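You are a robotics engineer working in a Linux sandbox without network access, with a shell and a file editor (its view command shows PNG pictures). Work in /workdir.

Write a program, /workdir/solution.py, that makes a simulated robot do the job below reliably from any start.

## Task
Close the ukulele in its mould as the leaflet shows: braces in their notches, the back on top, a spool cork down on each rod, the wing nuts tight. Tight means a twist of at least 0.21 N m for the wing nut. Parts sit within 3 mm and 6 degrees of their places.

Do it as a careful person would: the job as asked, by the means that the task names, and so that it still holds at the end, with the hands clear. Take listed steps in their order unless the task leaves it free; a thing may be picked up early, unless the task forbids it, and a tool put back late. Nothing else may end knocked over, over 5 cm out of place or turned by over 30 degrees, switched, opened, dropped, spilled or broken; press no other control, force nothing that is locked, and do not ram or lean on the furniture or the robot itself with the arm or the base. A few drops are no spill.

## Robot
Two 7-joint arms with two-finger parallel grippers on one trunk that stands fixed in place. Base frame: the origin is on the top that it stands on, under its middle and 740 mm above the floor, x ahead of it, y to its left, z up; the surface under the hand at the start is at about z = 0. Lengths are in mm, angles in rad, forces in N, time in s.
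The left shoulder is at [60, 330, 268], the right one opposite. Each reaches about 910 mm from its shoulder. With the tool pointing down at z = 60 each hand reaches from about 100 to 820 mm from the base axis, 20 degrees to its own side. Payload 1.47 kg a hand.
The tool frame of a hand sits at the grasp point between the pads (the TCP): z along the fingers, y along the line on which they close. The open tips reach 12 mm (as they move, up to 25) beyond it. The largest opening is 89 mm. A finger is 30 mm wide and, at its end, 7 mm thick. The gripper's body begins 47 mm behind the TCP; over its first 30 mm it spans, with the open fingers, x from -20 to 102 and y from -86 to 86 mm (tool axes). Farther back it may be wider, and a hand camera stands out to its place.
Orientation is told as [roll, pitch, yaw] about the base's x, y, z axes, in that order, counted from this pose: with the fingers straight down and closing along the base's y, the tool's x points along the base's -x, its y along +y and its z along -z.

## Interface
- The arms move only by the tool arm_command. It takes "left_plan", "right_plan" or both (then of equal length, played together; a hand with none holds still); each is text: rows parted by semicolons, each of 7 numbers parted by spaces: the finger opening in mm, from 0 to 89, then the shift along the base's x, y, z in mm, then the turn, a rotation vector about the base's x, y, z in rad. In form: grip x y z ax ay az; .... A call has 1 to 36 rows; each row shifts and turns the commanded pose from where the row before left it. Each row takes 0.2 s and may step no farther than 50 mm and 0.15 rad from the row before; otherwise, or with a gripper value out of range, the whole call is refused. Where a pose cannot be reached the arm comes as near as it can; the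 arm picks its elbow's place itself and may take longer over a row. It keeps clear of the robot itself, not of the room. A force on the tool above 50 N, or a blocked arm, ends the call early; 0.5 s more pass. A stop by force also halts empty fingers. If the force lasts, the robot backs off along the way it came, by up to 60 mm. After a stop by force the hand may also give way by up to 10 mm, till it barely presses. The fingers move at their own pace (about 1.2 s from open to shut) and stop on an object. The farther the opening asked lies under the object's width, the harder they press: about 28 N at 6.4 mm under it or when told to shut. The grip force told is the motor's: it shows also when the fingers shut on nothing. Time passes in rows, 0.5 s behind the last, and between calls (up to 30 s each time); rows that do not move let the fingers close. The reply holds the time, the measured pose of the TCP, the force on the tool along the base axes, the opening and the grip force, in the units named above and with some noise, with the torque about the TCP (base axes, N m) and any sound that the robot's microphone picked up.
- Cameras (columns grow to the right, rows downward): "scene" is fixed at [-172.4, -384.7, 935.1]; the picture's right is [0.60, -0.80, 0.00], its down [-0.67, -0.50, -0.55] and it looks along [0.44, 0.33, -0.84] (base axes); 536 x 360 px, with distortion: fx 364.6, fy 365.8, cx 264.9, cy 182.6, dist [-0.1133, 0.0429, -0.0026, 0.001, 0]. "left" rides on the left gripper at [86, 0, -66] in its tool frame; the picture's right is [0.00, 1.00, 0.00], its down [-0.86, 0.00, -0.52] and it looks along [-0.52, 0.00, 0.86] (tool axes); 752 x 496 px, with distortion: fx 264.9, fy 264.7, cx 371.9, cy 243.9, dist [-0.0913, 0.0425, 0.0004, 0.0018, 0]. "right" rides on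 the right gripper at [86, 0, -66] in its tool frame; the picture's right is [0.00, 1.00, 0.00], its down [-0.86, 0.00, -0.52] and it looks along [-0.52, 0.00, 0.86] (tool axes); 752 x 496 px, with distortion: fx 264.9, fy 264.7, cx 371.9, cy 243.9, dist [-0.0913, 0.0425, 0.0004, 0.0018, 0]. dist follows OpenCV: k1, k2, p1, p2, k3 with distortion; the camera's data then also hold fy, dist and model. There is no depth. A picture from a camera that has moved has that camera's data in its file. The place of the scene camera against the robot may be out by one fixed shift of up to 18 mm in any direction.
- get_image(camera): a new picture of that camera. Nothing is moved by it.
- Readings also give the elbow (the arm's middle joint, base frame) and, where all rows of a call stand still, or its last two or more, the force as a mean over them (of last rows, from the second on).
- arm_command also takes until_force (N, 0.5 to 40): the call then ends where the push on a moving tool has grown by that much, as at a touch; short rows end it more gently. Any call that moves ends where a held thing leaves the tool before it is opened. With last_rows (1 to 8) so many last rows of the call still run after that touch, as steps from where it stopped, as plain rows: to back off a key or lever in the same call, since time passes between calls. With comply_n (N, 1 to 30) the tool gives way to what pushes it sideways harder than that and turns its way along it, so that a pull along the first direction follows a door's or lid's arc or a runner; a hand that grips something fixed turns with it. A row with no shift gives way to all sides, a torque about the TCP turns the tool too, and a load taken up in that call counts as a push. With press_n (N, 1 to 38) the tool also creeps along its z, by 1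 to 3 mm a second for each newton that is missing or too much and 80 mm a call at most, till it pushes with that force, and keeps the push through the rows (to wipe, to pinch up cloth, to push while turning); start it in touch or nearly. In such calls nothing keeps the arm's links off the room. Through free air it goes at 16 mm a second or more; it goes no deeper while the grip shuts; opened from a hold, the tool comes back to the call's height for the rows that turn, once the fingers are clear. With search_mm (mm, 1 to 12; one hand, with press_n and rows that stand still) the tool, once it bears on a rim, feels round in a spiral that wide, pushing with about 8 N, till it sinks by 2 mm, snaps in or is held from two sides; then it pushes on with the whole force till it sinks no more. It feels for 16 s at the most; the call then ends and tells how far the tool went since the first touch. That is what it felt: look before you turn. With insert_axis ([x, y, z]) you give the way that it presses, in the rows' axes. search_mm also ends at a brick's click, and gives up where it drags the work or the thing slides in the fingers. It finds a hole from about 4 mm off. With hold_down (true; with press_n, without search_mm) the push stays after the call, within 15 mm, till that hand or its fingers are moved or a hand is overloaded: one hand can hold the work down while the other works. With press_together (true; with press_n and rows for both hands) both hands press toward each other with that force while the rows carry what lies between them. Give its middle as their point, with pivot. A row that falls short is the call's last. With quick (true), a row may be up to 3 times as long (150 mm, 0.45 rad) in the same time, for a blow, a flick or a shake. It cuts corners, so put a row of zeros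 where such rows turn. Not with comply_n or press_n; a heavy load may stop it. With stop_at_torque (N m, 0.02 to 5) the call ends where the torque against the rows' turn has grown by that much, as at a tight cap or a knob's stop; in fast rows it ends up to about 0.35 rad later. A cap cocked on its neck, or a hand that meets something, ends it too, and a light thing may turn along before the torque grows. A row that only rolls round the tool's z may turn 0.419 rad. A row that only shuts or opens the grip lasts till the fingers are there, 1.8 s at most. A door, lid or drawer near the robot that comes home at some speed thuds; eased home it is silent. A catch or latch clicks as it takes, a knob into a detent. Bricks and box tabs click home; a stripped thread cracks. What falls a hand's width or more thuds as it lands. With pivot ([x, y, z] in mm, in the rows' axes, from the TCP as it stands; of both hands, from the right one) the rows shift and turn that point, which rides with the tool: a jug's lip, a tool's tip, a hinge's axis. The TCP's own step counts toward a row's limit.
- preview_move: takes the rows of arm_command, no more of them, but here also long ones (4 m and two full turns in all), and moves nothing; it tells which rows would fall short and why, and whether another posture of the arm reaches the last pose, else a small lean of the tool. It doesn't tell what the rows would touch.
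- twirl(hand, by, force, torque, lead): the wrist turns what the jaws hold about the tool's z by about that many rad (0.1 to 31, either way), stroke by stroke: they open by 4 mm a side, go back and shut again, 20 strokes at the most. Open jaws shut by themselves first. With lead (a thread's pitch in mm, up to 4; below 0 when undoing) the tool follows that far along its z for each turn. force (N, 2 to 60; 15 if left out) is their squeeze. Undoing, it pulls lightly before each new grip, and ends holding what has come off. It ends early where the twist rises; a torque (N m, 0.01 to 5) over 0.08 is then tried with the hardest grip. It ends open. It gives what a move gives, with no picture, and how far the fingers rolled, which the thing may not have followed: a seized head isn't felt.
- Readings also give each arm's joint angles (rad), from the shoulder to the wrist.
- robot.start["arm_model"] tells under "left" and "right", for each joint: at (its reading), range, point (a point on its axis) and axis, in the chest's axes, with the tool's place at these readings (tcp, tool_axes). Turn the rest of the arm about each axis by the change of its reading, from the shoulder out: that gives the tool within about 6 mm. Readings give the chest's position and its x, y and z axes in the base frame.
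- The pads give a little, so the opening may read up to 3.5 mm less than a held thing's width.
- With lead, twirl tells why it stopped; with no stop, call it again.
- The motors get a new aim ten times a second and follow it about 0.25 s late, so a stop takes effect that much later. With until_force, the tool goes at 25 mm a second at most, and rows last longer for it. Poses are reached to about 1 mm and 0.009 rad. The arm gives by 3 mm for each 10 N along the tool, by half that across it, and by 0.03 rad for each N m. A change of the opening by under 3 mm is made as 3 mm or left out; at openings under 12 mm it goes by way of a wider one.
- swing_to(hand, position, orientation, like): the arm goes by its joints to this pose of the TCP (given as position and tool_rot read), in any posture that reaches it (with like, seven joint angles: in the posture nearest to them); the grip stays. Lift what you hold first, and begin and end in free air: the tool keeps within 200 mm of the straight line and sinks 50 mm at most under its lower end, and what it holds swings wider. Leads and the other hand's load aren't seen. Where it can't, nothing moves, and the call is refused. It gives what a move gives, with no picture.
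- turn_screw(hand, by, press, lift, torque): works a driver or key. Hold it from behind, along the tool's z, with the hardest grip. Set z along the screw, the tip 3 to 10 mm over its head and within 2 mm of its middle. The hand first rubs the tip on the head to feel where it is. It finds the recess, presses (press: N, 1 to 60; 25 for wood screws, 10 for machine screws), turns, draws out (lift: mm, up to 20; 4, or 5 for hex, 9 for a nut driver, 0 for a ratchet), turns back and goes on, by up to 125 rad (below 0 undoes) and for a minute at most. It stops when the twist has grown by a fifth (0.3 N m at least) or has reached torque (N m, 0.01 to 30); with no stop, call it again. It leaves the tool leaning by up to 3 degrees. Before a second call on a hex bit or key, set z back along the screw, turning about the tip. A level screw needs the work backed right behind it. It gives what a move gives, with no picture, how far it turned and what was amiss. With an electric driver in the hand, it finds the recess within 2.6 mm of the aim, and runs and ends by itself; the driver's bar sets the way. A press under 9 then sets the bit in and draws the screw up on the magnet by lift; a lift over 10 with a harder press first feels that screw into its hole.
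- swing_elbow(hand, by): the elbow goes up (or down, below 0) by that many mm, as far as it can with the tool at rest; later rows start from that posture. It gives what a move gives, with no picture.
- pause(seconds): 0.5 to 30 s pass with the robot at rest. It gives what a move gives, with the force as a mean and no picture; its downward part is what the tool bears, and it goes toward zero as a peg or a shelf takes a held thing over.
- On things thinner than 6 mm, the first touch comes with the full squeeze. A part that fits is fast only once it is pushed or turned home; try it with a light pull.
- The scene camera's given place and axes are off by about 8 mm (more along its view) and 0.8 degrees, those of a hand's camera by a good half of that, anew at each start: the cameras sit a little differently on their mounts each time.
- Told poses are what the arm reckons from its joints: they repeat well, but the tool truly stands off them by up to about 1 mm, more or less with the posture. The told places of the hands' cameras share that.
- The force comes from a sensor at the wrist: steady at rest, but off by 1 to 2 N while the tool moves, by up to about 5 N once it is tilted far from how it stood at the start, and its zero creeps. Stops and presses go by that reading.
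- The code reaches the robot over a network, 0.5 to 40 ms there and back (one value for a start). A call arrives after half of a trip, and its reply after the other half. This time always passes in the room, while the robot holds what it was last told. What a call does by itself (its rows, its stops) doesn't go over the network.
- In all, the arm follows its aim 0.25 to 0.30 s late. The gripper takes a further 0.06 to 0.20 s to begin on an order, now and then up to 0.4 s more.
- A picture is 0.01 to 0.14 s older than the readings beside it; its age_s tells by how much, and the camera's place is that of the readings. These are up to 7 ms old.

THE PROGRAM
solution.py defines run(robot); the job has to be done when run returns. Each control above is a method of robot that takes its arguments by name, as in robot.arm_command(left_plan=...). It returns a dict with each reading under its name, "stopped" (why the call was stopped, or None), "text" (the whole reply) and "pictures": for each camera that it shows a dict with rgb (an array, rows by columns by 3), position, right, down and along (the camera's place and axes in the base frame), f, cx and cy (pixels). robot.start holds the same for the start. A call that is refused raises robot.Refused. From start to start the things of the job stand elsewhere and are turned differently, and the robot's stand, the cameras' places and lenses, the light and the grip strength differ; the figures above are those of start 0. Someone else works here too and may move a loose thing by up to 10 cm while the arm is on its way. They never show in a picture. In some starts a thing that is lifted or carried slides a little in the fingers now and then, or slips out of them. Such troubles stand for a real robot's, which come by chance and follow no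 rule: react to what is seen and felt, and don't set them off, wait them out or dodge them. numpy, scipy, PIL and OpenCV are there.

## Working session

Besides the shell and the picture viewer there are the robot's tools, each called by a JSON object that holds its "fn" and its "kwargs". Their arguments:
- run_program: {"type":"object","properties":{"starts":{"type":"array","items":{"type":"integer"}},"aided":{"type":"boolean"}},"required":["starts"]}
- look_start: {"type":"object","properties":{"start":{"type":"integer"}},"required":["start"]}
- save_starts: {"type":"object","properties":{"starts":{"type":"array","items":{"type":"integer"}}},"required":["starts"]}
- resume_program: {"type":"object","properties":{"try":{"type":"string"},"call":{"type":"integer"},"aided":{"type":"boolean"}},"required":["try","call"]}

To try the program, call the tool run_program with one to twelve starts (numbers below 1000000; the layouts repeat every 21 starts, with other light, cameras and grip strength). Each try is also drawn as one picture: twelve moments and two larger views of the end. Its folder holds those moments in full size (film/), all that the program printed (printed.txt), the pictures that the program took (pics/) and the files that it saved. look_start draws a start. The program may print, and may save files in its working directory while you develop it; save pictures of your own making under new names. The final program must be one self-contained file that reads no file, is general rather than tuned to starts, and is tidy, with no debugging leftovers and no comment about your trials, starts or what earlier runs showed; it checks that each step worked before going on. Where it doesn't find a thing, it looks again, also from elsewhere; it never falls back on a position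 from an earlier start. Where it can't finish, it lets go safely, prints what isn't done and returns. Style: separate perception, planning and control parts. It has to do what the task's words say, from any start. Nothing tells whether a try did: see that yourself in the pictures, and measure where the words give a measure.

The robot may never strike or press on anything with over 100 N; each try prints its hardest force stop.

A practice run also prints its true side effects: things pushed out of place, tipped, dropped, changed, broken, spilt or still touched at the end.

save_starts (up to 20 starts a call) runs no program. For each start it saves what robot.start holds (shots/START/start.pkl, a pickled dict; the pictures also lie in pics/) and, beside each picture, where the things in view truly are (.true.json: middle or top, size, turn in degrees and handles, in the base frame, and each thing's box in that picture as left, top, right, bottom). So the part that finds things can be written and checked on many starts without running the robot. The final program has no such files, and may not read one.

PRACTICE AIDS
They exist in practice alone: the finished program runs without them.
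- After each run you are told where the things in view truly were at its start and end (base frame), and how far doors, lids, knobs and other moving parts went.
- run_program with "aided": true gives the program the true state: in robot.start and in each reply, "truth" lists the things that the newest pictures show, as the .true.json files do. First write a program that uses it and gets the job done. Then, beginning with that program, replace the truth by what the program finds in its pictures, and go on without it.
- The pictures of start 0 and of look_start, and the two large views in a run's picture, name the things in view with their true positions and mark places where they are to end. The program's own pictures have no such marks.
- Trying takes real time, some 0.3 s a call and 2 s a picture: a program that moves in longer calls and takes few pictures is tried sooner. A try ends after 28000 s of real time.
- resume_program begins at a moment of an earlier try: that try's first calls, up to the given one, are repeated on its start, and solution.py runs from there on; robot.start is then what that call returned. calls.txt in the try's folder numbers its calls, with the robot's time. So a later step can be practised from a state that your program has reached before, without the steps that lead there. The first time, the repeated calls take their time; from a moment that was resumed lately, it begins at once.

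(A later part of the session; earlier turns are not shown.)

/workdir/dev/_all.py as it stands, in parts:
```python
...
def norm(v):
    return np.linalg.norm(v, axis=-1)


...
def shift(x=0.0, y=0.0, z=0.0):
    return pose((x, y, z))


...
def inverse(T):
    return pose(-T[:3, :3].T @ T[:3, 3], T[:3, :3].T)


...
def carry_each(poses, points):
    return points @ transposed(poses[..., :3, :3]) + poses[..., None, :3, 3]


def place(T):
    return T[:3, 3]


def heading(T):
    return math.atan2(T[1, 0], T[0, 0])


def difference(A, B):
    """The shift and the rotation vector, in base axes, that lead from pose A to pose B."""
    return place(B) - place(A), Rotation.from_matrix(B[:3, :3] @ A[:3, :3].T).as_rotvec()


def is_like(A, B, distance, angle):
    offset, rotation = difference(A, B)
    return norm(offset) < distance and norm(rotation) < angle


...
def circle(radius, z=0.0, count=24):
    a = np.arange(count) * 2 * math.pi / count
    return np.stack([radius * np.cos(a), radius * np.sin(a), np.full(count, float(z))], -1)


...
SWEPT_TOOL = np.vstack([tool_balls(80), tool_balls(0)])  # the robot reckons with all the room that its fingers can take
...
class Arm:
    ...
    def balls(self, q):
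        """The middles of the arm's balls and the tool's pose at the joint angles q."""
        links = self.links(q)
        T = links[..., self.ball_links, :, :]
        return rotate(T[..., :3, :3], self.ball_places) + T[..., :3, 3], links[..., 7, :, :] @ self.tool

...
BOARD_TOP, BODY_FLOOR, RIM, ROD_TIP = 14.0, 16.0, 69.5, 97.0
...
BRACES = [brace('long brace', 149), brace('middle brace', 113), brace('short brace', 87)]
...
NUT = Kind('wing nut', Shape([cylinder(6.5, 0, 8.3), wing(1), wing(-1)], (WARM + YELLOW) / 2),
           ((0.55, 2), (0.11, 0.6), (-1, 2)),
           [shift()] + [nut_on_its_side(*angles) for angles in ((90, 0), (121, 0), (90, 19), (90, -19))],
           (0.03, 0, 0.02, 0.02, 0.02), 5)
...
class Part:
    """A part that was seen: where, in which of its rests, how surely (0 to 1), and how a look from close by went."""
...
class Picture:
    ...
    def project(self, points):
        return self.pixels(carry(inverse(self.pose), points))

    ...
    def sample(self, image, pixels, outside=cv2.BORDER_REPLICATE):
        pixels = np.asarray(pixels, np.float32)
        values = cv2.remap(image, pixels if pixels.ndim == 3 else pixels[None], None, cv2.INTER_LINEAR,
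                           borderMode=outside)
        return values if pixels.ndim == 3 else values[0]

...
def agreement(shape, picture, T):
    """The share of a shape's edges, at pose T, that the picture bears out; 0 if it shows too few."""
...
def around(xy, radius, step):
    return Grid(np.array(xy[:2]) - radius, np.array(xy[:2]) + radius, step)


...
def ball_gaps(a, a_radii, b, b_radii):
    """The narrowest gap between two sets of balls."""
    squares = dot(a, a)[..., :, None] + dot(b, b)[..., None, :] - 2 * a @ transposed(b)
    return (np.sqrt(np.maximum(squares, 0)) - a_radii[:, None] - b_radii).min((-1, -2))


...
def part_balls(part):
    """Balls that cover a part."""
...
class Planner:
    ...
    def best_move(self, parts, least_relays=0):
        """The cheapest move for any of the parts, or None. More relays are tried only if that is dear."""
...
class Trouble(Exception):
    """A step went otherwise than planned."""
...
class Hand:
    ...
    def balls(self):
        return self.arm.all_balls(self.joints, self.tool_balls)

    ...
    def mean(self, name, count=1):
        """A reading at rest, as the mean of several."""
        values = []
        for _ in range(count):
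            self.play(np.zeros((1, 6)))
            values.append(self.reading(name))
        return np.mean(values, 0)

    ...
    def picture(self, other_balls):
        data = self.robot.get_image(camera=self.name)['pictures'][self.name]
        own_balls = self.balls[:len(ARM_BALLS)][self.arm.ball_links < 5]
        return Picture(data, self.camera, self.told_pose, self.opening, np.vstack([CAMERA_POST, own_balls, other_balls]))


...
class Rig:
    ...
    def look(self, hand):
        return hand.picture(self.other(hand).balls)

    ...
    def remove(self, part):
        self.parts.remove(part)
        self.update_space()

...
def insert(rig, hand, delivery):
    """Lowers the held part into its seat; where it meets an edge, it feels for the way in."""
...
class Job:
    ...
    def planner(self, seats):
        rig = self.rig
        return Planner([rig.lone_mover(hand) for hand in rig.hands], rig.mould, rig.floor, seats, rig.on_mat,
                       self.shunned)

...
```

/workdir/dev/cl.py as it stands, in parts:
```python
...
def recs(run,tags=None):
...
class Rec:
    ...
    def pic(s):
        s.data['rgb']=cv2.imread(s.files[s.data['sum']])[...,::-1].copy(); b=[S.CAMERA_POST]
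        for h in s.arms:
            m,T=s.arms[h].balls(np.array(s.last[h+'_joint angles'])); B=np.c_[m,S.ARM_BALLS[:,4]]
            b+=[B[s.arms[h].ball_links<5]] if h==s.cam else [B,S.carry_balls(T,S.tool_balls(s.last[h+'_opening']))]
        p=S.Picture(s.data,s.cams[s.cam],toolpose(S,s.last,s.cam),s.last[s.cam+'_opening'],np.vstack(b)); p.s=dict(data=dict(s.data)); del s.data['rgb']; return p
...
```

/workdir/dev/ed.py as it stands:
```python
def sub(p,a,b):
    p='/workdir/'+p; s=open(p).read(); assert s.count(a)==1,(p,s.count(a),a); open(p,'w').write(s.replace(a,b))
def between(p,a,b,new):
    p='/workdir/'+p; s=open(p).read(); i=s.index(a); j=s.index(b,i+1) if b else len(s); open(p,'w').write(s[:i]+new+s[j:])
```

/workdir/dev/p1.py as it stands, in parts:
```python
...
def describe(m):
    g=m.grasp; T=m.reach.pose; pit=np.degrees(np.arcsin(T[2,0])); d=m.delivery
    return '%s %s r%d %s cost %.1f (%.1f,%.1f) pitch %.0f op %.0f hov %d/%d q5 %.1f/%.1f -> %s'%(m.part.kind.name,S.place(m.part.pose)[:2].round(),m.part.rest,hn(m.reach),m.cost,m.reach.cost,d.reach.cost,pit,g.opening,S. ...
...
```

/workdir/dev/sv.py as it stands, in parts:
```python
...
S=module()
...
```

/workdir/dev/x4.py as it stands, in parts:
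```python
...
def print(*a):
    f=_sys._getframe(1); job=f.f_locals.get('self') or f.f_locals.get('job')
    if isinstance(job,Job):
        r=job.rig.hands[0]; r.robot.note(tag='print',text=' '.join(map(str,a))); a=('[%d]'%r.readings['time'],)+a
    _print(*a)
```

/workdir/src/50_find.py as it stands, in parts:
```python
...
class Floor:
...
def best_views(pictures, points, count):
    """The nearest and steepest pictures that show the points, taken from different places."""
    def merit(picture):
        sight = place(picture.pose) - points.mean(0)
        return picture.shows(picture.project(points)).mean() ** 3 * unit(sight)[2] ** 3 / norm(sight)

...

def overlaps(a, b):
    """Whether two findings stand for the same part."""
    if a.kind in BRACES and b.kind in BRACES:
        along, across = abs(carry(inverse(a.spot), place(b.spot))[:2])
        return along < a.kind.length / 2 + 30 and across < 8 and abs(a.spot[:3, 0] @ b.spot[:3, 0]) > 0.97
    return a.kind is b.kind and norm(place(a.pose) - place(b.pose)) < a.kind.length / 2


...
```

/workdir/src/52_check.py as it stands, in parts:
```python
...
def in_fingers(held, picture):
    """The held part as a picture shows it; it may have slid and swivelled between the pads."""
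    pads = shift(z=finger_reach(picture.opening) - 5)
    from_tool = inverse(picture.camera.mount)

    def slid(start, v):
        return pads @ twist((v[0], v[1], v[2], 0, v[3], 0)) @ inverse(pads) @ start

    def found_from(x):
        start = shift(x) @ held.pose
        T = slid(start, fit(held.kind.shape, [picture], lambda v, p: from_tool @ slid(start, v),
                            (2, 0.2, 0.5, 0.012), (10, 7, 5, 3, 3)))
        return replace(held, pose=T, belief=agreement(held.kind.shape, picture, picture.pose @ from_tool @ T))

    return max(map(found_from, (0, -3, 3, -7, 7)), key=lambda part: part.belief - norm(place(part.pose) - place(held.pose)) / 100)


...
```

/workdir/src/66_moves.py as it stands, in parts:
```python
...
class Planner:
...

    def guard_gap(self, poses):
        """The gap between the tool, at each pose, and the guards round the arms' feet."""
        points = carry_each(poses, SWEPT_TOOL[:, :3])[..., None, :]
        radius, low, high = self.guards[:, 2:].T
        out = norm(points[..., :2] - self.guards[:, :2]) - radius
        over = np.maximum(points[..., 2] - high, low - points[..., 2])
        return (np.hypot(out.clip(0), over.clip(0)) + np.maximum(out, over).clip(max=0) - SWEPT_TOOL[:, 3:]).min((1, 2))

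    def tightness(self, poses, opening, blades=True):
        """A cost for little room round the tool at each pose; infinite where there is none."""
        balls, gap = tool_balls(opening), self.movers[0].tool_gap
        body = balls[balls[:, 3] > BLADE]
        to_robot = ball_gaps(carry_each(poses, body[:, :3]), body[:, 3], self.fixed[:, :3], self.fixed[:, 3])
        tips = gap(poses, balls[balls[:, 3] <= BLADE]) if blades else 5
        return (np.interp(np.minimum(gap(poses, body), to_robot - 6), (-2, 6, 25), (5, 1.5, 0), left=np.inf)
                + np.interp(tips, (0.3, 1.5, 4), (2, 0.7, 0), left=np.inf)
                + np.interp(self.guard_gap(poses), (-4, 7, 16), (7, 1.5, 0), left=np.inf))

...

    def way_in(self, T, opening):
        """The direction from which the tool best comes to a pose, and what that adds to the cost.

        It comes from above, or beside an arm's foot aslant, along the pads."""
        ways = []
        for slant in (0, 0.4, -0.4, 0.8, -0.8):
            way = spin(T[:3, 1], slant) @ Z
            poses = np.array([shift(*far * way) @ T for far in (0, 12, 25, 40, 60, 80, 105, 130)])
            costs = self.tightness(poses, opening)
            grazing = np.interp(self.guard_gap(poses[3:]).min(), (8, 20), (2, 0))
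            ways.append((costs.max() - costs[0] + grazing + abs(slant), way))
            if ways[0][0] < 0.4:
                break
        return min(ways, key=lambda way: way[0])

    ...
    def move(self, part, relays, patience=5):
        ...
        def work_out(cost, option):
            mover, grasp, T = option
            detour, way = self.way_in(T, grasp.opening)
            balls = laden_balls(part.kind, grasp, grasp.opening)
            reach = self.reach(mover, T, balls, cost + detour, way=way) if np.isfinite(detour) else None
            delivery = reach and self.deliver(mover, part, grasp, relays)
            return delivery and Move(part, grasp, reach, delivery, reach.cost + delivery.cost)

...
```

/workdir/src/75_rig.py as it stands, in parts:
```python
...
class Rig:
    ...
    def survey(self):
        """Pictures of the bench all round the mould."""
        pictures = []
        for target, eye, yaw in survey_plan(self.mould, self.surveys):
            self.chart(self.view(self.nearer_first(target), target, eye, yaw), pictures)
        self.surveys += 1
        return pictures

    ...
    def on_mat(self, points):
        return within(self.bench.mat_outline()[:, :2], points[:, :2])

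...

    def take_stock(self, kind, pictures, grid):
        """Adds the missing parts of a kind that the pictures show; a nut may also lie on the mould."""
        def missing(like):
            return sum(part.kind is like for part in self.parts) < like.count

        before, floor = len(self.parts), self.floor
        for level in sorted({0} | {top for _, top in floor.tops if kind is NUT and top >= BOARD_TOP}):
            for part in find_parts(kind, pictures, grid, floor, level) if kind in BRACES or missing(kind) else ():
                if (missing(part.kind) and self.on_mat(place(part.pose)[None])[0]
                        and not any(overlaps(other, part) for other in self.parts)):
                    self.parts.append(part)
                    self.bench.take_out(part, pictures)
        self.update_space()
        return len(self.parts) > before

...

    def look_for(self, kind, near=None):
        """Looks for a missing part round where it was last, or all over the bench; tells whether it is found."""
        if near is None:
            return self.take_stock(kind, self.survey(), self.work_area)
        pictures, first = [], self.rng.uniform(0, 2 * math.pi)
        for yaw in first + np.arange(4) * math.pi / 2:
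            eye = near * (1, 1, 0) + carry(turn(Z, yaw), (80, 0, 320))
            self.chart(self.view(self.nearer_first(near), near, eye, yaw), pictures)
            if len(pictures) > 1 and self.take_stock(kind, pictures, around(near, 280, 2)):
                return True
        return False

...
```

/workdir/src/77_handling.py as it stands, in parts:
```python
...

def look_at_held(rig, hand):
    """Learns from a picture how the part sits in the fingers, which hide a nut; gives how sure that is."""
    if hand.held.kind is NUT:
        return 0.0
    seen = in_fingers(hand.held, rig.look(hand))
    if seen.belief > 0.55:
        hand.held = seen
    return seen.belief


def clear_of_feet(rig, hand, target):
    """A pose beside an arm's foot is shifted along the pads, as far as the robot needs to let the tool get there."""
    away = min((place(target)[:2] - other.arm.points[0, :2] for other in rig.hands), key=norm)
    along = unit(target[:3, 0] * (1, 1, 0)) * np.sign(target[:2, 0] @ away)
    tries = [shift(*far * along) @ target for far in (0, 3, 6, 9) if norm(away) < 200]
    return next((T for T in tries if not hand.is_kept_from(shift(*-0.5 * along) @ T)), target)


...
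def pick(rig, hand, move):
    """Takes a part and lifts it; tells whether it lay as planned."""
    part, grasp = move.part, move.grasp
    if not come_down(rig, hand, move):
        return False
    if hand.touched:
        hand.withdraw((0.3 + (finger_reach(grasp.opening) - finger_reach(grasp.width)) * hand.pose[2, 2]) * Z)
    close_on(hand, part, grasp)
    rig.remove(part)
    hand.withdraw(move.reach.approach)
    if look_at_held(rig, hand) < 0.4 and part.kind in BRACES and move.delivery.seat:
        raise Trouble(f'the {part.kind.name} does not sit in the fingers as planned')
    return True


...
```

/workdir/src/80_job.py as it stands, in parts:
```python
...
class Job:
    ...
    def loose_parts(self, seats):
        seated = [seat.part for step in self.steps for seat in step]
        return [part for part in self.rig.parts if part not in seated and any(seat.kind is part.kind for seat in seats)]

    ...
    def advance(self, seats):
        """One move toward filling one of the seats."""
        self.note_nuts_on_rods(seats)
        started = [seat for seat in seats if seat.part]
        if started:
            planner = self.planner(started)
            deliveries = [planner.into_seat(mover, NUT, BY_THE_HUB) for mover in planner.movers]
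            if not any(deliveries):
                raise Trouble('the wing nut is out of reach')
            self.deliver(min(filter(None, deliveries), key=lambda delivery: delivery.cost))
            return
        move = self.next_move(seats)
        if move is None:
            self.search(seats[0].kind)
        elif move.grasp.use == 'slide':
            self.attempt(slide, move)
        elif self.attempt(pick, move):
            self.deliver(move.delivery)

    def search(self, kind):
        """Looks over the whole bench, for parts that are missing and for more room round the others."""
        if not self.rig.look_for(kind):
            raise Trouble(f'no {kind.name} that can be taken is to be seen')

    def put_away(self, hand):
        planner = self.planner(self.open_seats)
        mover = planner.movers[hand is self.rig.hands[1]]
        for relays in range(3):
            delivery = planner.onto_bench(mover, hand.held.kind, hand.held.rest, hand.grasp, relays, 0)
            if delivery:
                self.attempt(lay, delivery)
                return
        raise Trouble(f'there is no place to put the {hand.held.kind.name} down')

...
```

```bash
cd /workdir; cat dev/p1.py | head -50; cat dev/ed.py; cat dev/x4.py; cat dev/mk.sh; sed -n 1,132p src/10_head.py | grep -n "^def \|^class "
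```

```text
"""offline planning on the survey maps"""
import sys; sys.path.insert(0,'dev')
from sv import *
from fake2 import F
def state(n):
    st=pickle.load(open(f'runs/{runof(n)}/state.pkl','rb')); rob=F(n%21); rig=S.Rig(rob)
    rig.mould,rig.bench.carved,rig.bench.mat_views=st['mould'],st['carved'],st['mat_views']
    rig.parts=[S.Part(KINDS[k],T,r) for k,T,r,b in st['parts']]
    for p in rig.parts:
        if p.kind is S.BRACE_REST: p.pose=S.Floor().spot(p.kind,p.pose)
        if p.kind in S.BRACES: p.pose=p.pose@S.turn(S.X,-np.arcsin(p.spot[2,1]))
        rig.bench.take_out(p,[])
    rig.update_space(); return rob,rig
def hn(r): return 'LR'[int(r.arm.points[0,1]<0)]
def describe(m):
    g=m.grasp; T=m.reach.pose; pit=np.degrees(np.arcsin(T[2,0])); d=m.delivery
    return '%s %s r%d %s cost %.1f (%.1f,%.1f) pitch %.0f op %.0f hov %d/%d q5 %.1f/%.1f -> %s'%(m.part.kind.name,S.place(m.part.pose)[:2].round(),m.part.rest,hn(m.reach),m.cost,m.reach.cost,d.reach.cost,pit,g.opening,S.norm(m.reach.approach)+1000*round(np.degrees(np.arccos(S.unit(m.reach.approach)[2]))),d.reach.approach[2],m.reach.joints[4],d.reach.joints[4],'seat' if d.seat else 'PASS '+describe(d.passed) if d.passed else ('up ' if g.use=='stand' else 'SLIDE sink%d %s '%(g.sink,S.place(g.tool).round(1)) if g.use=='slide' else 'RELAY ')+str(S.place(d.laid.pose)[:2].round()))
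if __name__=='__main__':
  lim=float(sys.argv[1])
  for n in map(int,sys.argv[2:]):
    rob,rig=state(n); t=time.time(); fixed=[]; count=0; relays=0; job=S.Job.__new__(S.Job); job.rig=rig; job.steps=S.seats_by_step(); job.shunned=[]
    for seats in job.steps:
        while any(s.part is None for s in seats):
            op=[s for s in seats if s.part is None]; parts=[p for p in rig.parts if p not in fixed and any(s.kind is p.kind for s in op)]
            t1=time.time(); m=job.next_move(op); early=m and m.part not in parts; count+=1
            if m is None or count>40:
                print(n,'NO MOVE',[(p.kind.name,S.place(p.pose)[:2].round(),p.rest) for p in parts],round(time.time()-t1))
                for p in parts: rig.parts.remove(p)
                rig.update_space(); break
            d=m.delivery; relays+=bool(d.laid and m.grasp.use!='stand')
            if max(m.reach.cost,d.reach.cost)>lim or early or m.grasp.use=='slide' or time.time()-t1>12: print(n,'EARLY'*bool(early),describe(m),'t %.0f'%(time.time()-t1))
            h=[h for h in rig.hands if h.arm is m.reach.arm][0]; part=m.part
            try:
                h.readings[h.name+'_opening']=m.grasp.opening; rig.go(h,m.reach.joints,m.reach.approach); rig.parts.remove(m.part); rig.update_space()
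                if m.grasp.use=='slide': rig.add(d.laid); continue
                h.held=S.Part(m.part.kind,S.inverse(m.grasp.tool)); h.readings[h.name+'_opening']=m.grasp.width; rig.go(h,d.reach.joints,d.reach.approach)
                if d.passed:
                    m=d.passed; d=m.delivery; o=rig.other(h); o.readings[o.name+'_opening']=30
                    if not rig.swing(o,m.reach.joints): print('no way to take')
                    h.held=None; h=o; rig.go(h,d.reach.joints,d.reach.approach)
            except S.Trouble as e: print(n,'TROUBLE',e,'held' if h.held else 'empty',describe(m))
            h.held=None
            if part in rig.parts: rig.parts.remove(part)
            if d.seat: d.seat.part=S.Part(m.part.kind,rig.mould@d.seat.pose); fixed.append(d.seat.part); d.seat.done=True; rig.parts.append(d.seat.part)
            else: rig.parts.append(d.laid)
            rig.update_space()
    print(n,'moves',count,'relays',relays,'swings',rob.sw,'time',round(time.time()-t),flush=True)
def sub(p,a,b):
    p='/workdir/'+p; s=open(p).read(); assert s.count(a)==1,(p,s.count(a),a); open(p,'w').write(s.replace(a,b))
def between(p,a,b,new):
    p='/workdir/'+p; s=open(p).read(); i=s.index(a); j=s.index(b,i+1) if b else len(s); open(p,'w').write(s[:i]+new+s[j:])
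# ---- development hooks ----
import sys as _sys, zlib as _zl
_KINDS={k.name:k for k in BRACES+[BACK,SPOOL,NUT,BRACE_REST]}
def _pt(p): return p and (p.kind.name,p.pose.copy(),p.rest,float(p.belief))
def _snap(job):
    rig=job.rig; r=rig.hands[0].robot
    return dict(call=sum(l[0] not in('note','start') for l in r.log)+r.__dict__.get('base',0),mould=rig.mould,maps=_zl.compress(_pk.dumps((rig.bench.carved,rig.bench.mat_views>0))),parts=[_pt(p) for p in rig.parts],
      seats=[[(s.part and rig.parts.index(s.part),s.done) for s in step] for step in job.steps],start=r.__dict__.get('first',r.log[0][2]),surveys=rig.surveys,
      hands={h.name:(h.camera.mount,h.camera.mat_colour,h.camera.frame,h.grip,h.told_aim,0) for h in rig.hands},readings={k:v for k,v in rig.hands[0].readings.items() if k not in('pictures','truth')})
def _restore(robot,s):
    robot.start=dict(s['start']); robot.first=s['start']; robot.base=s['call']; job=Job(robot); rig=job.rig
    rig.hands[0].readings.update(s['readings']); rig.mould=s['mould']; rig.surveys=s['surveys']
    c,m=_pk.loads(_zl.decompress(s['maps'])); rig.bench.carved,rig.bench.mat_views=c,m.astype(np.uint8)
    rig.parts=[Part(_KINDS[k],T,r,b) for k,T,r,b in s['parts']]
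    for step,ii in zip(job.steps,s['seats']):
        for seat,(i,seat.done) in zip(step,ii): seat.part=None if i is None else rig.parts[i]
    for h in rig.hands: c=h.camera; c.mount,c.mat_colour,c.frame,h.grip,h.told_aim,_=s['hands'][h.name]
    rig.update_space(); return job
_look=Rig.look
def _look2(self,hand):
    f=_sys._getframe(1); f=f.f_back if f.f_code.co_name=='look_at_held' else f; L=f.f_locals
    hand.robot.note(tag=f.f_code.co_name,held=_pt(hand.held),part=_pt(L.get('part')) if isinstance(L.get('part'),Part) else None,goal=L.get('goal'),pose=hand.pose)
    return _look(self,hand)
Rig.look=_look2
_adv=Job.advance
def _adv2(self,seats):
    self.rig.hands[0].robot.note(tag='snap',snap=_snap(self)); return _adv(self,seats)
Job.advance=_adv2
_come_down=come_down
def come_down(rig,hand,move):
    d=move.delivery; what='%s%d %s %s c%.1f %s'%(move.part.kind.name,move.part.rest,place(move.part.pose)[:2].round().astype(int),hand.name[0],move.cost,'seat' if d.seat else 'pass' if d.passed else move.grasp.use)
    hand.robot.note(tag='move',what=what,grasp=move.grasp.tool,reach=move.reach.pose,to=d.reach.pose); return _come_down(rig,hand,move)
_print=print
def print(*a):
    f=_sys._getframe(1); job=f.f_locals.get('self') or f.f_locals.get('job')
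    if isinstance(job,Job):
        r=job.rig.hands[0]; r.robot.note(tag='print',text=' '.join(map(str,a))); a=('[%d]'%r.readings['time'],)+a
    _print(*a)
#!/bin/sh
# usage: mk.sh [extra.py]
cat src/*.py $1 dev/am2.py dev/rec.py > solution.py; python3 -m py_compile solution.py
27:def dot(a, b):
31:def norm(v):
35:def unit(v):
39:def wrap(angle, period=2 * math.pi):
43:def spin(axis, angle):
51:def rotate(R, v):
55:def transposed(R):
59:def angle_about(axis, a, b):
64:def triad(a, b):
70:def pose(position=(0, 0, 0), R=np.eye(3)):
76:def shift(x=0.0, y=0.0, z=0.0):
80:def turn(axis, angle):
84:def twist(values):
89:def inverse(T):
93:def carry(T, points):
97:def carry_each(poses, points):
101:def place(T):
105:def heading(T):
109:def difference(A, B):
114:def is_like(A, B, distance, angle):
119:def tool_pose(position, yaw=0.0, pitch=0.0, roll=0.0):
124:def circle(radius, z=0.0, count=24):
129:def corners(xs, ys, zs):
```

```bash
cd /workdir; sed -n 1,130p src/20_robot.py | sed -n 1,60p; cat dev/z3.py; cat dev/cl.py
```

```text
# ======================================================================================
# Models: the robot
# ======================================================================================

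# Balls that cover the right arm with all joints at zero: link, place from the shoulder, radius.
ARM_BALLS = np.array([
    (0, 0, 0, -250, 62), (0, 0, 0, -205, 56), (0, 0, 0, -160, 52), (0, 0, 0, -110, 52),
    (1, 0, 0, -55, 52), (1, 0, 0, 0, 55), (1, 0, 45, 0, 52),
    (2, 0, 85, 0, 50), (2, 0, 85, 55, 45), (2, 0, 60, 105, 45), (2, 0, 10, 145, 48),
    (3, 0, 0, 200, 48), (3, 20, 0, 250, 48), (3, 52, 0, 293, 50), (3, 52, -40, 293, 48),
    (4, 52, -75, 293, 45), (4, 15, -75, 340, 42), (4, -20, -45, 385, 42), (4, -25, 0, 425, 45),
    (5, -25, 0, 480, 42), (5, -25, -20, 530, 42), (5, -25, -55, 580, 36), (5, -25, -60, 635, 40),
    (6, -25, 0, 635, 42), (6, -65, 0, 635, 42), (6, -101, 0, 635, 44), (6, -101, 0, 690, 40)], float)
FIXED_BALLS = 6
CAMERA_POST = np.array([(0, 0, z, 48) for z in range(20, 120, 30)]
                       + [(0, 0, z, 36) for z in range(140, 900, 35)], float)
CAMERA_BOOM = np.array([(x, 0, z, 110) for x in (-130, -270) for z in range(400, 900, 140)], float)  # room kept for it
FOOT_GUARD = ((14, 62, 33, 94), (10, 53, 94, 260))  # drums that the robot keeps its tools out of: x, radius, from, to
CAMERA_IN_TOOL = shift(86.4, 0, -66.2) @ turn(Y, -0.543) @ turn(Z, math.pi / 2)
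FULLY_OPEN = 88.0
BLADE = 6.0  # the balls up to this radius are those of the fingers' blades


def finger_reach(opening):
    """How far the finger tips stand beyond the TCP: they swing on parallel links."""
    return 12 + math.sqrt(55 ** 2 - (35.465 - (88.9 - opening) / 2) ** 2) - 42.04


def finger_box(opening, side):
    """The corners of one finger's blade in the tool frame."""
    tip, inner = finger_reach(opening), opening / 2
    return np.vstack([corners((-15, 15), (inner, inner + 7), (tip,)),
                      corners((-15, 15), (inner, inner + 12), (tip - 42,))]) * (1, side, 1)


@functools.lru_cache(200)
def tool_balls(opening):
    """Balls (x, y, z, radius) that cover the gripper and its camera, in the tool frame."""
    tip, inner = finger_reach(opening), opening / 2
    half = [(x, inner + y, tip, 0) for x in (-15, -5, 5, 15) for y in (0, 7)]
    half += [(x, inner + r, tip - back, r) for x in (-11, 0, 11) for back, r in ((11, 4.5), (23, 5.5), (35, 6))]
    half += [(0, inner + 10, tip - 50, 17), (0, inner + 24, tip - 60, 12), (0, inner + 37, tip - 70, 12)]
    half += [(x, y, -57, 14) for x in (-15, 15) for y in (13, 38)]
    half += [(0, 24, -80, 33), (0, 18, -110, 38), (0, 8, -140, 41), (87, 8, -73, 20), (96, 8, -82, 20)]
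    half += [(-29, 12, -68, 14), (-44, 10, -82, 17), (-44, 6, -97, 17), (-44, 6, -112, 17)]
    half = np.array(half, float)
    return np.vstack([half, half * (1, -1, 1, 1), [(0, 0, -175, 39), (58, 0, -108, 16)]])


OPEN_TOOL = tool_balls(FULLY_OPEN)
SWEPT_TOOL = np.vstack([tool_balls(80), tool_balls(0)])  # the robot reckons with all the room that its fingers can take
SWEPT_TOOL[:, 3] += np.where(SWEPT_TOOL[:, 3] > BLADE, -3, 3)


def carry_balls(T, balls):
    return np.c_[carry(T, balls[:, :3]), balls[:, 3]]


class Arm:
    """Forward and inverse kinematics of one arm, and the balls that cover it."""
import sys; sys.path.insert(0,'dev')
from cl import *
for d in sorted(glob.glob('runs/028*')+glob.glob('runs/029*')):
    s=''
    for r in recs(d[5:],['pick']):
        if r.held and r.held.kind in S.BRACES:
            p=S.in_fingers(r.held,r.pic()); o,a=S.difference(r.held.pose,p.pose); s+=' [%.0f %s%d b%.2f x%.1f a%.2f]'%(r.t,r.held.kind.name[0],r.held.rest,p.belief,o[0],a[1])
    print(d[9:],s)
"""close-up records of a run: recs(run) -> list of dicts with picture, note, truth"""
import sys; sys.path.insert(0,'dev')
from sv import *
def part_of(t): return t and S.Part(KINDS[t[0]],t[1],t[2],t[3])
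def recs(run,tags=None):
    d='/workdir/runs/'+run; L=pickle.load(open(d+'/log.pkl','rb'))
    cache=d+'/sums.pkl'
    if os.path.exists(cache): files=pickle.load(open(cache,'rb'))
    else:
        files={int(cv2.imread(f).sum()):f for f in glob.glob(d+'/pics/*.png')}; pickle.dump(files,open(cache,'wb'))
    snaps=[l[1]['snap'] for l in L if l[0]=='note' and l[1].get('tag')=='snap']; st=snaps[0]['start']
    cams={h:camera_of(S,v) for h,v in snaps[0]['hands'].items()}
    arms={h:S.Arm(st['arm_model'][h],S.pose((0,0,268)),h=='left') for h in cams}
    last={}; note=None; snap=None; move=None; out=[]
    for i,(name,kw,r,t) in enumerate(L):
        if name=='note':
            if kw['tag']=='snap': snap=kw['snap']
            elif kw['tag']=='move': move=kw
            elif kw['tag']!='print': note=kw
            continue
        last.update({k:v for k,v in r.items() if k not in('pictures','truth')})
        if name=='get_image' and note and (tags is None or note['tag'] in tags):
            out.append(Rec(i=i,L=L,cam=kw['camera'],data=r['pictures'][kw['camera']],note=note,last=dict(last),truth=r.get('truth'),snap=snap,move=move,files=files,cams=cams,arms=arms,run=run))
    return out
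def recal(run,R):
    """gives the records a calibration by the present code"""
    f=f'/workdir/runs/{run}/cal.pkl'
    if not os.path.exists(f):
        V=[r for r in recs(run,['view']) if r.snap is None]; out={}
        for h in('left','right'):
            c=V[0].cams[h]; c.mount=S.CAMERA_IN_TOOL.copy(); c.frame=np.eye(4); m=S.calibrate(c,[r.pic() for r in V if r.cam==h],R[-1].snap['mould']); out[h]=c.mount,m
        pickle.dump(out,open(f,'wb'))
    out=pickle.load(open(f,'rb'))
    for r in R: r.cams[r.cam].mount=out[r.cam][0]; r.cams[r.cam].frame=S.shift(z=-out[r.cam][1][2,3]); r.mould=r.cams[r.cam].frame@out[r.cam][1]; r.pose=r.cams[r.cam].frame@toolpose(S,r.last,r.cam)
    print(run,{h:(S.place(m).round(2).tolist(),round(S.heading(m),4)) for h,(c,m) in out.items()}); return R
class Rec:
    def __init__(s,**k): s.__dict__.update(k); s.held=part_of(s.note['held']); s.part=part_of(s.note['part']); s.pose=s.note['pose']; s.goal=s.note['goal']; s.tag=s.note['tag']; s.t=s.last['time']
    def pic(s):
        s.data['rgb']=cv2.imread(s.files[s.data['sum']])[...,::-1].copy(); b=[S.CAMERA_POST]
        for h in s.arms:
            m,T=s.arms[h].balls(np.array(s.last[h+'_joint angles'])); B=np.c_[m,S.ARM_BALLS[:,4]]
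            b+=[B[s.arms[h].ball_links<5]] if h==s.cam else [B,S.carry_balls(T,S.tool_balls(s.last[h+'_opening']))]
        p=S.Picture(s.data,s.cams[s.cam],toolpose(S,s.last,s.cam),s.last[s.cam+'_opening'],np.vstack(b)); p.s=dict(data=dict(s.data)); del s.data['rgb']; return p
    def after(s,pred):
        for name,kw,r,t in s.L[s.i+1:]:
            if name=='note' and kw['tag']=='snap': return
            if pred(name,kw,r): yield name,kw,r
def sheet(ims,cols,out):
    h=max(i.shape[0] for i in ims); w=max(i.shape[1] for i in ims); ims=[cv2.copyMakeBorder(i,0,h-i.shape[0],0,w-i.shape[1],0) for i in ims]
    while len(ims)%cols: ims.append(np.zeros_like(ims[0]))
    cv2.imwrite(out,np.vstack([np.hstack(ims[k:k+cols]) for k in range(0,len(ims),cols)]))
```

```bash
cd /workdir; export OMP_NUM_THREADS=1 OPENBLAS_NUM_THREADS=1; cp -r src bak/src_029
python3 - <<'E'
import sys; sys.path.insert(0,'dev')
from ed import *
sub('src/66_moves.py','''    def guard_gap(self, poses):
        """The gap between the tool, at each pose, and the guards round the arms' feet."""
        points = carry_each(poses, SWEPT_TOOL[:, :3])[..., None, :]''','''    def guard_gap(self, poses, balls=SWEPT_TOOL):
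        """The gap between balls that ride on the tool, at each pose, and the guards round the arms' feet."""
        points = carry_each(poses, balls[:, :3])[..., None, :]''')
sub('src/66_moves.py',"clip(max=0) - SWEPT_TOOL[:, 3:])","clip(max=0) - balls[:, 3:])")
sub('src/66_moves.py','''    def way_in(self, T, opening):
        """The direction from which the tool best comes to a pose, and what that adds to the cost.

        It comes from above, or beside an arm's foot aslant, along the pads."""
        ways = []
''','''    def way_in(self, T, kind, grasp):
        """The direction from which the tool best comes to a part and in which it lifts it, and what that costs.

        It comes from above, or beside an arm's foot aslant, along the pads."""
        held, ways = part_balls(Part(kind, inverse(grasp.tool))), []
''')
sub('src/66_moves.py','''            costs = self.tightness(poses, opening)
            grazing = np.interp(self.guard_gap(poses[3:]).min(), (8, 20), (2, 0))
            ways.append((costs.max() - costs[0] + grazing + abs(slant), way))
''','''            costs = self.tightness(poses, grasp.opening)
            gap = min(self.guard_gap(poses[3:]).min(), self.guard_gap(poses[1:], held).min() + 16)
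            ways.append((costs.max() - costs[0] + np.interp(gap, (0, 20), (3.5, 0)) + abs(slant), way))
''')
sub('src/66_moves.py',"self.way_in(T, grasp.opening)","self.way_in(T, part.kind, grasp)")
sub('src/52_check.py','''    def found_from(x):
        start = shift(x) @ held.pose
''','''    def found_from(v):
        start = slid(held.pose, v)
''')
sub('src/52_check.py','''    return max(map(found_from, (0, -3, 3, -7, 7)), key=lambda part: part.belief - norm(place(part.pose) - place(held.pose)) / 100)
''','''    def merit(part):
        offset, rotation = difference(held.pose, part.pose)
        return part.belief - norm(offset) / 100 - norm(rotation) / 4

    starts = [(x, 0, 0, 0) for x in (0, -3, 3, -7, 7)] + [(0, 0, 0, swivel) for swivel in (-0.3, -0.2, -0.1, 0.1, 0.2, 0.3)]
    return max(map(found_from, starts), key=merit)
''')
sub('src/50_find.py','''def overlaps(a, b):''','''def has_mat_beside(part, pictures):
    """Whether a picture shows a small part with the mat beside it, unlike the parts printed on the leaflet."""
    ring = circle(part.kind.length / 2 + 10) + place(part.spot)
    return any(picture.sample(picture.mat, picture.project(ring), cv2.BORDER_CONSTANT).mean() > 0.2
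               and agreement(part.kind.shape, picture, part.pose) > 0.35 for picture in best_views(pictures, part.points, 5))


def overlaps(a, b):''')
sub('src/75_rig.py','''    def take_stock(self, kind, pictures, grid):
        """Adds the missing parts of a kind that the pictures show; a nut may also lie on the mould."""
        def missing(like):
            return sum(part.kind is like for part in self.parts) < like.count

        before, floor = len(self.parts), self.floor
        for level in sorted({0} | {top for _, top in floor.tops if kind is NUT and top >= BOARD_TOP}):
            for part in find_parts(kind, pictures, grid, floor, level) if kind in BRACES or missing(kind) else ():
                if (missing(part.kind) and self.on_mat(place(part.pose)[None])[0]
                        and not any(overlaps(other, part) for other in self.parts)):
''','''    def take_stock(self, kind, pictures, grid, doubted=()):
        """Adds the missing parts of a kind that the pictures show; a nut may also lie on the mould."""
        def missing(like):
            return sum(part.kind is like and part not in doubted for part in self.parts) < like.count

        def is_new(part):
            return self.on_mat(place(part.pose)[None])[0] and not any(overlaps(other, part) for other in self.parts)

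        before, floor = len(self.parts), self.floor
        for level in sorted({0} | {top for _, top in floor.tops if kind is NUT and top >= BOARD_TOP}):
            for part in find_parts(kind, pictures, grid, floor, level) if kind in BRACES or missing(kind) else ():
                if missing(part.kind) and is_new(part) and (level or kind.count == 1 or has_mat_beside(part, pictures)):
''')
between('src/75_rig.py','    def look_for(self, kind, near=None):','        pictures, first = []','''    def look_for(self, kind, near):
        """Looks for a missing part round where it was last; tells whether it is found."""
''')
between('src/80_job.py','    def search(self, kind):','    def put_away','''    def search(self, seats):
        """Looks over the whole bench, for more room round the parts that can't be taken and for others in their stead."""
        rig, kind = self.rig, seats[0].kind
        if not rig.take_stock(kind, rig.survey(), rig.work_area, doubted=self.loose_parts(seats)):
            raise Trouble(f'no {kind.name} that can be taken is to be seen')

''')
sub('src/80_job.py',"self.search(seats[0].kind)","self.search(seats)")
E
sh dev/mk.sh dev/x4.py; python3 dev/lg.py 028_start104 180 215 | cut -c1-170 | grep -i "move\|snap\|print"; python3 dev/lg.py 029_start114 190 230 | cut -c1-170| grep -i "move\|snap\|print"; cat dev/sv.py | head -30
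```

```text
190 snap2 short brace0 [129 245] r c3.8 seat
109 swing_to REFUSED it found no way there; nothing moved
110 swing_to REFUSED it found no way there; nothing moved
111 swing_to REFUSED it found no way there; nothing moved
193 snap2 long brace0 [  52 -201] l c4.2 seat
104 swing_to REFUSED it found no way there; nothing moved
117 swing_to REFUSED it found no way there; nothing moved
"""survey replay: replay(run) -> rig with state, pictures"""
import sys,time; sys.path.insert(0,'dev')
from load import *
S=module()
KINDS={k.name:k for k in S.BRACES+[S.BACK,S.SPOOL,S.NUT,S.BRACE_REST]}
def runof(n): return sorted(g for g in glob.glob(f'/workdir/runs/*_start{n}') if os.path.exists(g+'/state.pkl'))[-1].split('/')[-1]
def alltruth(run):
    T={}
    for name,kw,r,t in pickle.load(open(f'/workdir/runs/{run}/log.pkl','rb')):
        for x in r.get('truth') or []:
            if not any(k[0]==x['name'] and np.linalg.norm(np.subtract(k[1],x['centre']))<3 for k in T): T[(x['name'],tuple(x['centre']))]=x
    return list(T.values())
def prep(run):
    st=pickle.load(open(f'/workdir/runs/{run}/state.pkl','rb'))
    cams={h:S.Camera(*v[:3],v[3] if abs(v[3][0,3])<50 else S.shift(*S.place(st['mould'])-S.place(v[3]))) for h,v in st['hands'].items()}; cams,P=pictures(S,run,cams)
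    return st,P
def crops(P,xyz,k=4,r=70,sc=4,items=()):
    Q=sorted((p for p in P if p.shows(p.project(np.array([xyz],float)))[0]),key=lambda p:np.linalg.norm(S.place(p.pose)-xyz))[:k]; out=[]
    for p in Q:
        u,v=(p.project(np.array([xyz],float))[0]*sc).astype(int); im=overlay(S,p,items,sc); im=cv2.copyMakeBorder(im,r*sc,r*sc,r*sc,r*sc,cv2.BORDER_CONSTANT); out.append(im[v:v+2*r*sc,u:u+2*r*sc])
    while len(out)<k: out.append(np.zeros((2*r*sc,2*r*sc,3),np.uint8))
    return np.hstack(out)
```

```bash
cd /workdir; export OMP_NUM_THREADS=1 OPENBLAS_NUM_THREADS=1; python3 dev/p5.py 028_start104 2 & python3 dev/p5.py 029_start114 2; wait
cat > dev/z4.py <<'E'
import sys; sys.argv=['','029_start114','26']; sys.path.insert(0,'dev')
exec(open('dev/p5.py').read().rsplit('t=time.time()',1)[0])
bad=[p for p in parts if S.place(p.pose)[0]>600]
for p in bad: rig.parts.remove(p)
from cl import *
R=[r for r in recs('029_start114',['view']) if 1266<r.t<1340]; P=[r.pic() for r in R]
print(rig.take_stock(S.NUT,P[:2],S.around((426,259),280,2)))
parts=job.loose_parts(seats); print([(S.place(p.pose).round(1),p.rest,round(np.degrees(S.heading(p.spot)))) for p in parts])
t=time.time(); PL=job.planner(seats); m=PL.best_move(parts); print(m and describe(m),round(time.time()-t))
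E
python3 dev/z4.py & python3 dev/z3.py | cut -c1-260; wait
```

```text
[('long brace', array([  52.2, -201.3,    6.3]), 0, np.float64(70.1)), ('brace rest', array([198.2,  47.3,   0. ]), 0, np.float64(90.1))]
long brace [  52. -201.] r0 L cost 4.2 (3.5,0.7) pitch -9 op 24 hov 90/90 q5 -0.9/0.1 -> seat 0
[('long brace', array([104.2,  29.4,   5.2]), 0, np.float64(122.0)), ('short brace', array([128.7, 245. ,   4.4]), 0, np.float64(116.2)), ('brace rest', array([198.4,  46.4,   0. ]), 0, np.float64(90.0))]
short brace [129. 245.] r0 R cost 4.0 (3.3,0.8) pitch -17 op 24 hov 23090/90 q5 0.3/0.2 -> seat 1
[('wing nut', array([680.3, 174.6,   0. ]), 0, np.float64(72.8)), ('brace rest', array([198.2,  47.3,   0. ]), 0, np.float64(90.1))]
True
[(array([500.4, 258.7,   9.9]), 2, 91)]
wing nut [500. 259.] r2 R cost 15.2 (2.6,1.7) pitch -9 op 47 hov 90/90 q5 -0.1/0.1 -> RELAY [ 356. -210.] 2
start102  [218 s0 b0.69 x0.4 a-0.02] [251 m0 b0.65 x-1.4 a-0.04] [319 l0 b0.78 x-0.1 a-0.01]
start103  [166 s0 b0.95 x-2.4 a-0.09] [206 l0 b0.97 x0.3 a-0.01] [303 m1 b0.96 x1.0 a-0.00] [357 m1 b0.66 x1.0 a-0.03] [391 m0 b0.98 x-0.6 a-0.03]
start104  [176 m0 b0.79 x-0.5 a-0.00] [207 s0 b0.00 x0.0 a0.00] [238 s0 b0.55 x-1.4 a-0.10] [260 l0 b0.98 x-0.2 a-0.00]
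start85  [173 s0 b0.96 x-0.9 a-0.09] [196 m0 b0.98 x0.5 a-0.01] [328 l0 b0.90 x-0.4 a-0.01]
start90  [197 m0 b0.98 x0.1 a-0.02] [226 l0 b0.86 x0.0 a-0.01] [253 s0 b0.99 x0.2 a0.00] [279 s0 b0.90 x-0.4 a0.00]
start92  [148 s0 b0.82 x-0.2 a-0.01] [194 l0 b0.97 x-0.1 a-0.01] [218 m0 b0.83 x0.1 a0.00]
start96  [211 l0 b0.92 x0.2 a-0.02] [244 m0 b1.00 x-1.8 a-0.08] [268 s0 b0.63 x-0.8 a0.00] [286 s0 b0.99 x-1.4 a-0.08]
start98  [264 m0 b0.98 x-0.8 a-0.08] [282 l0 b0.80 x0.2 a-0.01] [307 s1 b0.78 x-0.8 a0.00] [353 s0 b0.97 x-1.4 a-0.08]
start105  [155 s0 b0.95 x-1.4 a-0.09] [176 l0 b0.72 x0.2 a-0.01] [234 l0 b0.89 x0.1 a-0.01] [258 m0 b0.90 x-2.9 a-0.08]
start107  [259 l0 b0.99 x-0.6 a-0.01] [289 s0 b0.82 x-0.4 a-0.01] [312 m0 b0.77 x-0.2 a-0.01]
start108  [170 m0 b0.93 x-1.9 a-0.08] [214 l0 b0.96 x0.0 a-0.01] [246 s0 b0.72 x-1.9 a-0.10]
start109  [150 s0 b0.98 x-0.7 a-0.03] [200 l0 b0.58 x0.3 a0.00] [232 m0 b0.95 x-3.3 a-0.09]
start110  [186 l0 b0.91 x-0.8 a-0.06] [207 s0 b0.91 x-1.9 a-0.09] [238 m0 b0.77 x1.3 a-0.09]
start112  [199 l0 b0.94 x0.4 a-0.01] [227 m0 b0.82 x-0.7 a-0.00] [272 s0 b0.96 x0.7 a-0.01]
start114  [158 m0 b0.98 x-0.6 a-0.02] [179 s0 b0.96 x-1.9 a-0.10] [220 l0 b0.83 x-1.2 a0.29] [287 l0 b0.98 x-0.3 a-0.02]
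start115  [183 m0 b0.98 x-1.1 a-0.03] [206 l0 b0.94 x0.2 a-0.02] [237 s0 b0.87 x-3.4 a-0.10]
start116  [190 l0 b0.62 x0.6 a0.18] [218 m0 b0.89 x-0.1 a-0.01] [257 s0 b0.99 x-1.8 a-0.08]
```

```bash
cd /workdir; export OMP_NUM_THREADS=1 OPENBLAS_NUM_THREADS=1; cp bak/src_029/66_moves.py bak/src_029/52_check.py src/
python3 - <<'E'
import sys; sys.path.insert(0,'dev')
from ed import *
sub('src/66_moves.py','''    def tightness(self, poses, opening, blades=True):''','''    def robot_gap(self, poses, balls):
        """The gap between balls that ride on the tool, at each pose, and the fixed parts of the robot."""
        return ball_gaps(carry_each(poses, balls[:, :3]), balls[:, 3], self.fixed[:, :3], self.fixed[:, 3])

    def tightness(self, poses, opening, blades=True):''')
sub('src/66_moves.py','''        to_robot = ball_gaps(carry_each(poses, body[:, :3]), body[:, 3], self.fixed[:, :3], self.fixed[:, 3])
''','')
sub('src/66_moves.py',"gap(poses, body), to_robot - 6)","gap(poses, body), self.robot_gap(poses, body) - 6)")
sub('src/66_moves.py','''    def way_in(self, T, opening):
        """The direction from which the tool best comes to a pose, and what that adds to the cost.

        It comes from above, or beside an arm's foot aslant, along the pads."""
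        ways = []
''','''    def way_in(self, T, kind, grasp):
        """The direction from which the tool best comes to a part and in which it lifts it, and what that costs.

        It comes from above, or beside an arm's foot aslant, along the pads."""
        held, ways = part_balls(Part(kind, inverse(grasp.tool))), []
''')
sub('src/66_moves.py','''            costs = self.tightness(poses, opening)
            grazing = np.interp(self.guard_gap(poses[3:]).min(), (8, 20), (2, 0))
''','''            costs = self.tightness(poses, grasp.opening)
            grazing = (np.interp(self.guard_gap(poses[3:]).min(), (8, 20), (2, 0))
                       + np.interp(self.robot_gap(poses[2:], held).min(), (-7, 3), (3, 0)))
''')
sub('src/66_moves.py',"self.way_in(T, grasp.opening)","self.way_in(T, part.kind, grasp)")
sub('src/52_check.py','''    def found_from(x):
        start = shift(x) @ held.pose
''','''    def found_from(x, swivel):
        start = slid(held.pose, (x, 0, 0, swivel))
''')
sub('src/52_check.py','''    return max(map(found_from, (0, -3, 3, -7, 7)), key=lambda part: part.belief - norm(place(part.pose) - place(held.pose)) / 100)
''','''    seen = max((found_from(x, 0) for x in (0, -3, 3, -7, 7)),
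               key=lambda part: part.belief - norm(place(part.pose) - place(held.pose)) / 100)
    swivelled = max((found_from(0, swivel) for swivel in (-0.3, -0.2, 0.2, 0.3)), key=lambda part: part.belief)
    return swivelled if held.kind in BRACES and swivelled.belief > seen.belief + 0.25 else seen
''')
between('src/77_handling.py','def look_at_held(rig, hand):','def clear_of_feet','''def look_at_held(rig, hand):
    """Learns from a picture how the part sits in the fingers, which hide a nut; tells whether it shows about as grasped."""
    if hand.held.kind is NUT:
        return False
    seen = in_fingers(hand.held, rig.look(hand))
    if seen.belief > 0.55:
        hand.held = seen
    return seen.belief > 0.4 and is_like(seen.pose, inverse(hand.grasp.tool), 20, 0.15)


''')
sub('src/77_handling.py',"    if look_at_held(rig, hand) < 0.4 and part.kind","    if not look_at_held(rig, hand) and part.kind")
E
sh dev/mk.sh dev/x4.py; python3 dev/p5.py 028_start104 2 & python3 dev/p5.py 029_start114 2; wait;  python3 dev/z3.py | cut -c1-260; python3 dev/lg.py 029_start116 170 200 | cut -c1-150
```

```text
[('long brace', array([  52.2, -201.3,    6.3]), 0, np.float64(70.1)), ('brace rest', array([198.2,  47.3,   0. ]), 0, np.float64(90.1))]
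long brace [  52. -201.] r0 L cost 4.8 (4.2,0.7) pitch -9 op 24 hov 46090/90 q5 -1.0/0.1 -> seat 0
[('long brace', array([104.2,  29.4,   5.2]), 0, np.float64(122.0)), ('short brace', array([128.7, 245. ,   4.4]), 0, np.float64(116.2)), ('brace rest', array([198.4,  46.4,   0. ]), 0, np.float64(90.0))]
short brace [129. 245.] r0 R cost 4.1 (3.4,0.8) pitch -17 op 24 hov 46090/90 q5 0.4/0.2 -> seat 1
start102  [218 s0 b0.69 x0.4 a-0.02] [251 m0 b0.65 x-1.4 a-0.04] [319 l0 b0.78 x-0.1 a-0.01]
start103  [166 s0 b0.84 x-0.9 a-0.02] [206 l0 b0.97 x0.3 a-0.01] [303 m1 b0.96 x1.0 a-0.00] [357 m1 b0.66 x1.0 a-0.03] [391 m0 b0.98 x-0.6 a-0.03]
start104  [176 m0 b0.79 x-0.5 a-0.00] [207 s0 b0.00 x0.0 a0.00] [238 s0 b0.50 x-0.5 a-0.02] [260 l0 b0.98 x-0.2 a-0.00]
start85  [173 s0 b0.88 x0.4 a-0.00] [196 m0 b0.98 x0.5 a-0.01] [328 l0 b0.90 x-0.4 a-0.01]
start90  [197 m0 b0.98 x0.1 a-0.02] [226 l0 b0.86 x0.0 a-0.01] [253 s0 b0.99 x0.2 a0.00] [279 s0 b0.90 x-0.4 a0.00]
start92  [148 s0 b0.82 x-0.2 a-0.01] [194 l0 b0.97 x-0.1 a-0.01] [218 m0 b0.83 x0.1 a0.00]
start96  [211 l0 b0.92 x0.2 a-0.02] [244 m0 b0.96 x-0.8 a-0.03] [268 s0 b0.63 x-0.8 a0.00] [286 s0 b0.93 x-0.4 a-0.03]
start98  [264 m0 b0.95 x-0.0 a-0.02] [282 l0 b0.80 x0.2 a-0.01] [307 s1 b0.78 x-0.8 a0.00] [353 s0 b0.90 x-0.5 a-0.01]
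start105  [155 s0 b0.88 x0.0 a-0.02] [176 l0 b0.72 x0.2 a-0.01] [234 l0 b0.89 x0.1 a-0.01] [258 m0 b0.79 x-0.8 a-0.01]
start107  [259 l0 b0.99 x-0.6 a-0.01] [289 s0 b0.82 x-0.4 a-0.01] [312 m0 b0.77 x-0.2 a-0.01]
start108  [170 m0 b0.84 x-0.9 a-0.01] [214 l0 b0.96 x0.0 a-0.01] [246 s0 b0.65 x-0.7 a-0.01]
start109  [150 s0 b0.98 x-0.7 a-0.03] [200 l0 b0.58 x0.3 a0.00] [232 m0 b0.79 x-1.0 a-0.01]
start110  [186 l0 b0.88 x-0.4 a-0.03] [207 s0 b0.71 x-0.8 a-0.01] [238 m0 b0.70 x-2.8 a-0.01]
start112  [199 l0 b0.94 x0.4 a-0.01] [227 m0 b0.82 x-0.7 a-0.00] [272 s0 b0.96 x0.7 a-0.01]
start114  [158 m0 b0.98 x-0.6 a-0.02] [179 s0 b0.84 x-0.8 a-0.02] [220 l0 b0.83 x-1.2 a0.29] [287 l0 b0.98 x-0.3 a-0.02]
start115  [183 m0 b0.98 x-1.1 a-0.03] [206 l0 b0.94 x0.2 a-0.02] [237 s0 b0.77 x-0.6 a-0.00]
start116  [190 l0 b0.54 x-0.5 a0.01] [218 m0 b0.89 x-0.1 a-0.01] [257 s0 b0.96 x-0.9 a-0.03]
170.1 r swi  -> [169.1  11.1 121.2] y-1.58 o24.0 F[ 0.  -0.2  0.2] Tz-0.01 
   look come_down 78
171.1 r arm 2 g24 d[  0.7  -0.  -47.9] a-0.00  -> [170.5  10.8  73.6] y-1.58 o24.0 F[ 0.1 -0.2 -0.2] Tz-0.01 
   look come_down 80
173.1 r arm 3 g24 d[ 0.2  0.3 29.6] a-0.00 until=15 -> [170.7  11.  103.7] y-1.58 o24.0 F[ 0.2 -0.1 -0.2] Tz-0.01 
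175.3 r swi  -> [164.  -34.7 248.3] y-2.81 o24.0 F[ 0.1  0.1 -0.2] Tz-0.01 
   look view 83
179.7 r swi  -> [247.6 -75.9 224. ] y-0.45 o24.0 F[-0.1  0.3  0. ] Tz0.00 
   look view 85
180 snap2 long brace0 [170  11] r c2.2 seat
184.1 r swi  -> [170.7  11.6 121.8] y-1.58 o24.0 F[ 0.3 -0.2  0.2] Tz-0.03 
   look come_down 87
185.1 r arm 2 g24 d[  0.7  -0.  -47.9] a-0.00  -> [170.6  11.   74.1] y-1.58 o24.0 F[0.1 0.2 0.5] Tz-0.01 
   look come_down 89
187.7 r arm 9 g24 d[  0.   0. -42.] a0.00 until=4 -> [171.3  11.3  31.4] y-1.58 o24.0 F[-0.2 -0.1  0.5] Tz-0.01 
189.0 r arm 1 g0 d[0. 0. 0.] a0.00  -> [171.4  11.4  31.5] y-1.58 o7.2 F[-0.2 -0.1  0.5] Tz-0.01 
190.5 r arm 4 g0 d[ 0.  0. 90.] a0.00  -> [170.5  11.3 122.5] y-1.58 o6.8 F[-0.1  0.6  0.1] Tz-0.01 
   look pick 93
192.6 r swi  -> [358.4 -19.8 174.5] y-3.14 o6.8 F[-0.2  0.2 -0.3] Tz-0.01 
193.6 r arm 2 g0 d[  0.6  -0.  -52.7] a-0.00  -> [358.6 -19.5 121.3] y-3.14 o6.8 F[-0.3  0.   0.2] Tz0.00 
   look come_over_seat 96
197.0 r arm 18 g0 d[  0.   0. -43.] a0.00 until=3.5 -> [359.1 -19.4  94.9] y-3.14 o6.8 F[0.  0.3 0.3] Tz-0.01  the force on the tool changed by as muc
197.7 r arm 1 g0 d[0.  0.  6.1] a0.00  -> [359.2 -19.6 101.1] y3.14 o6.8 F[-0.3  0.2  0. ] Tz0.00 
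```

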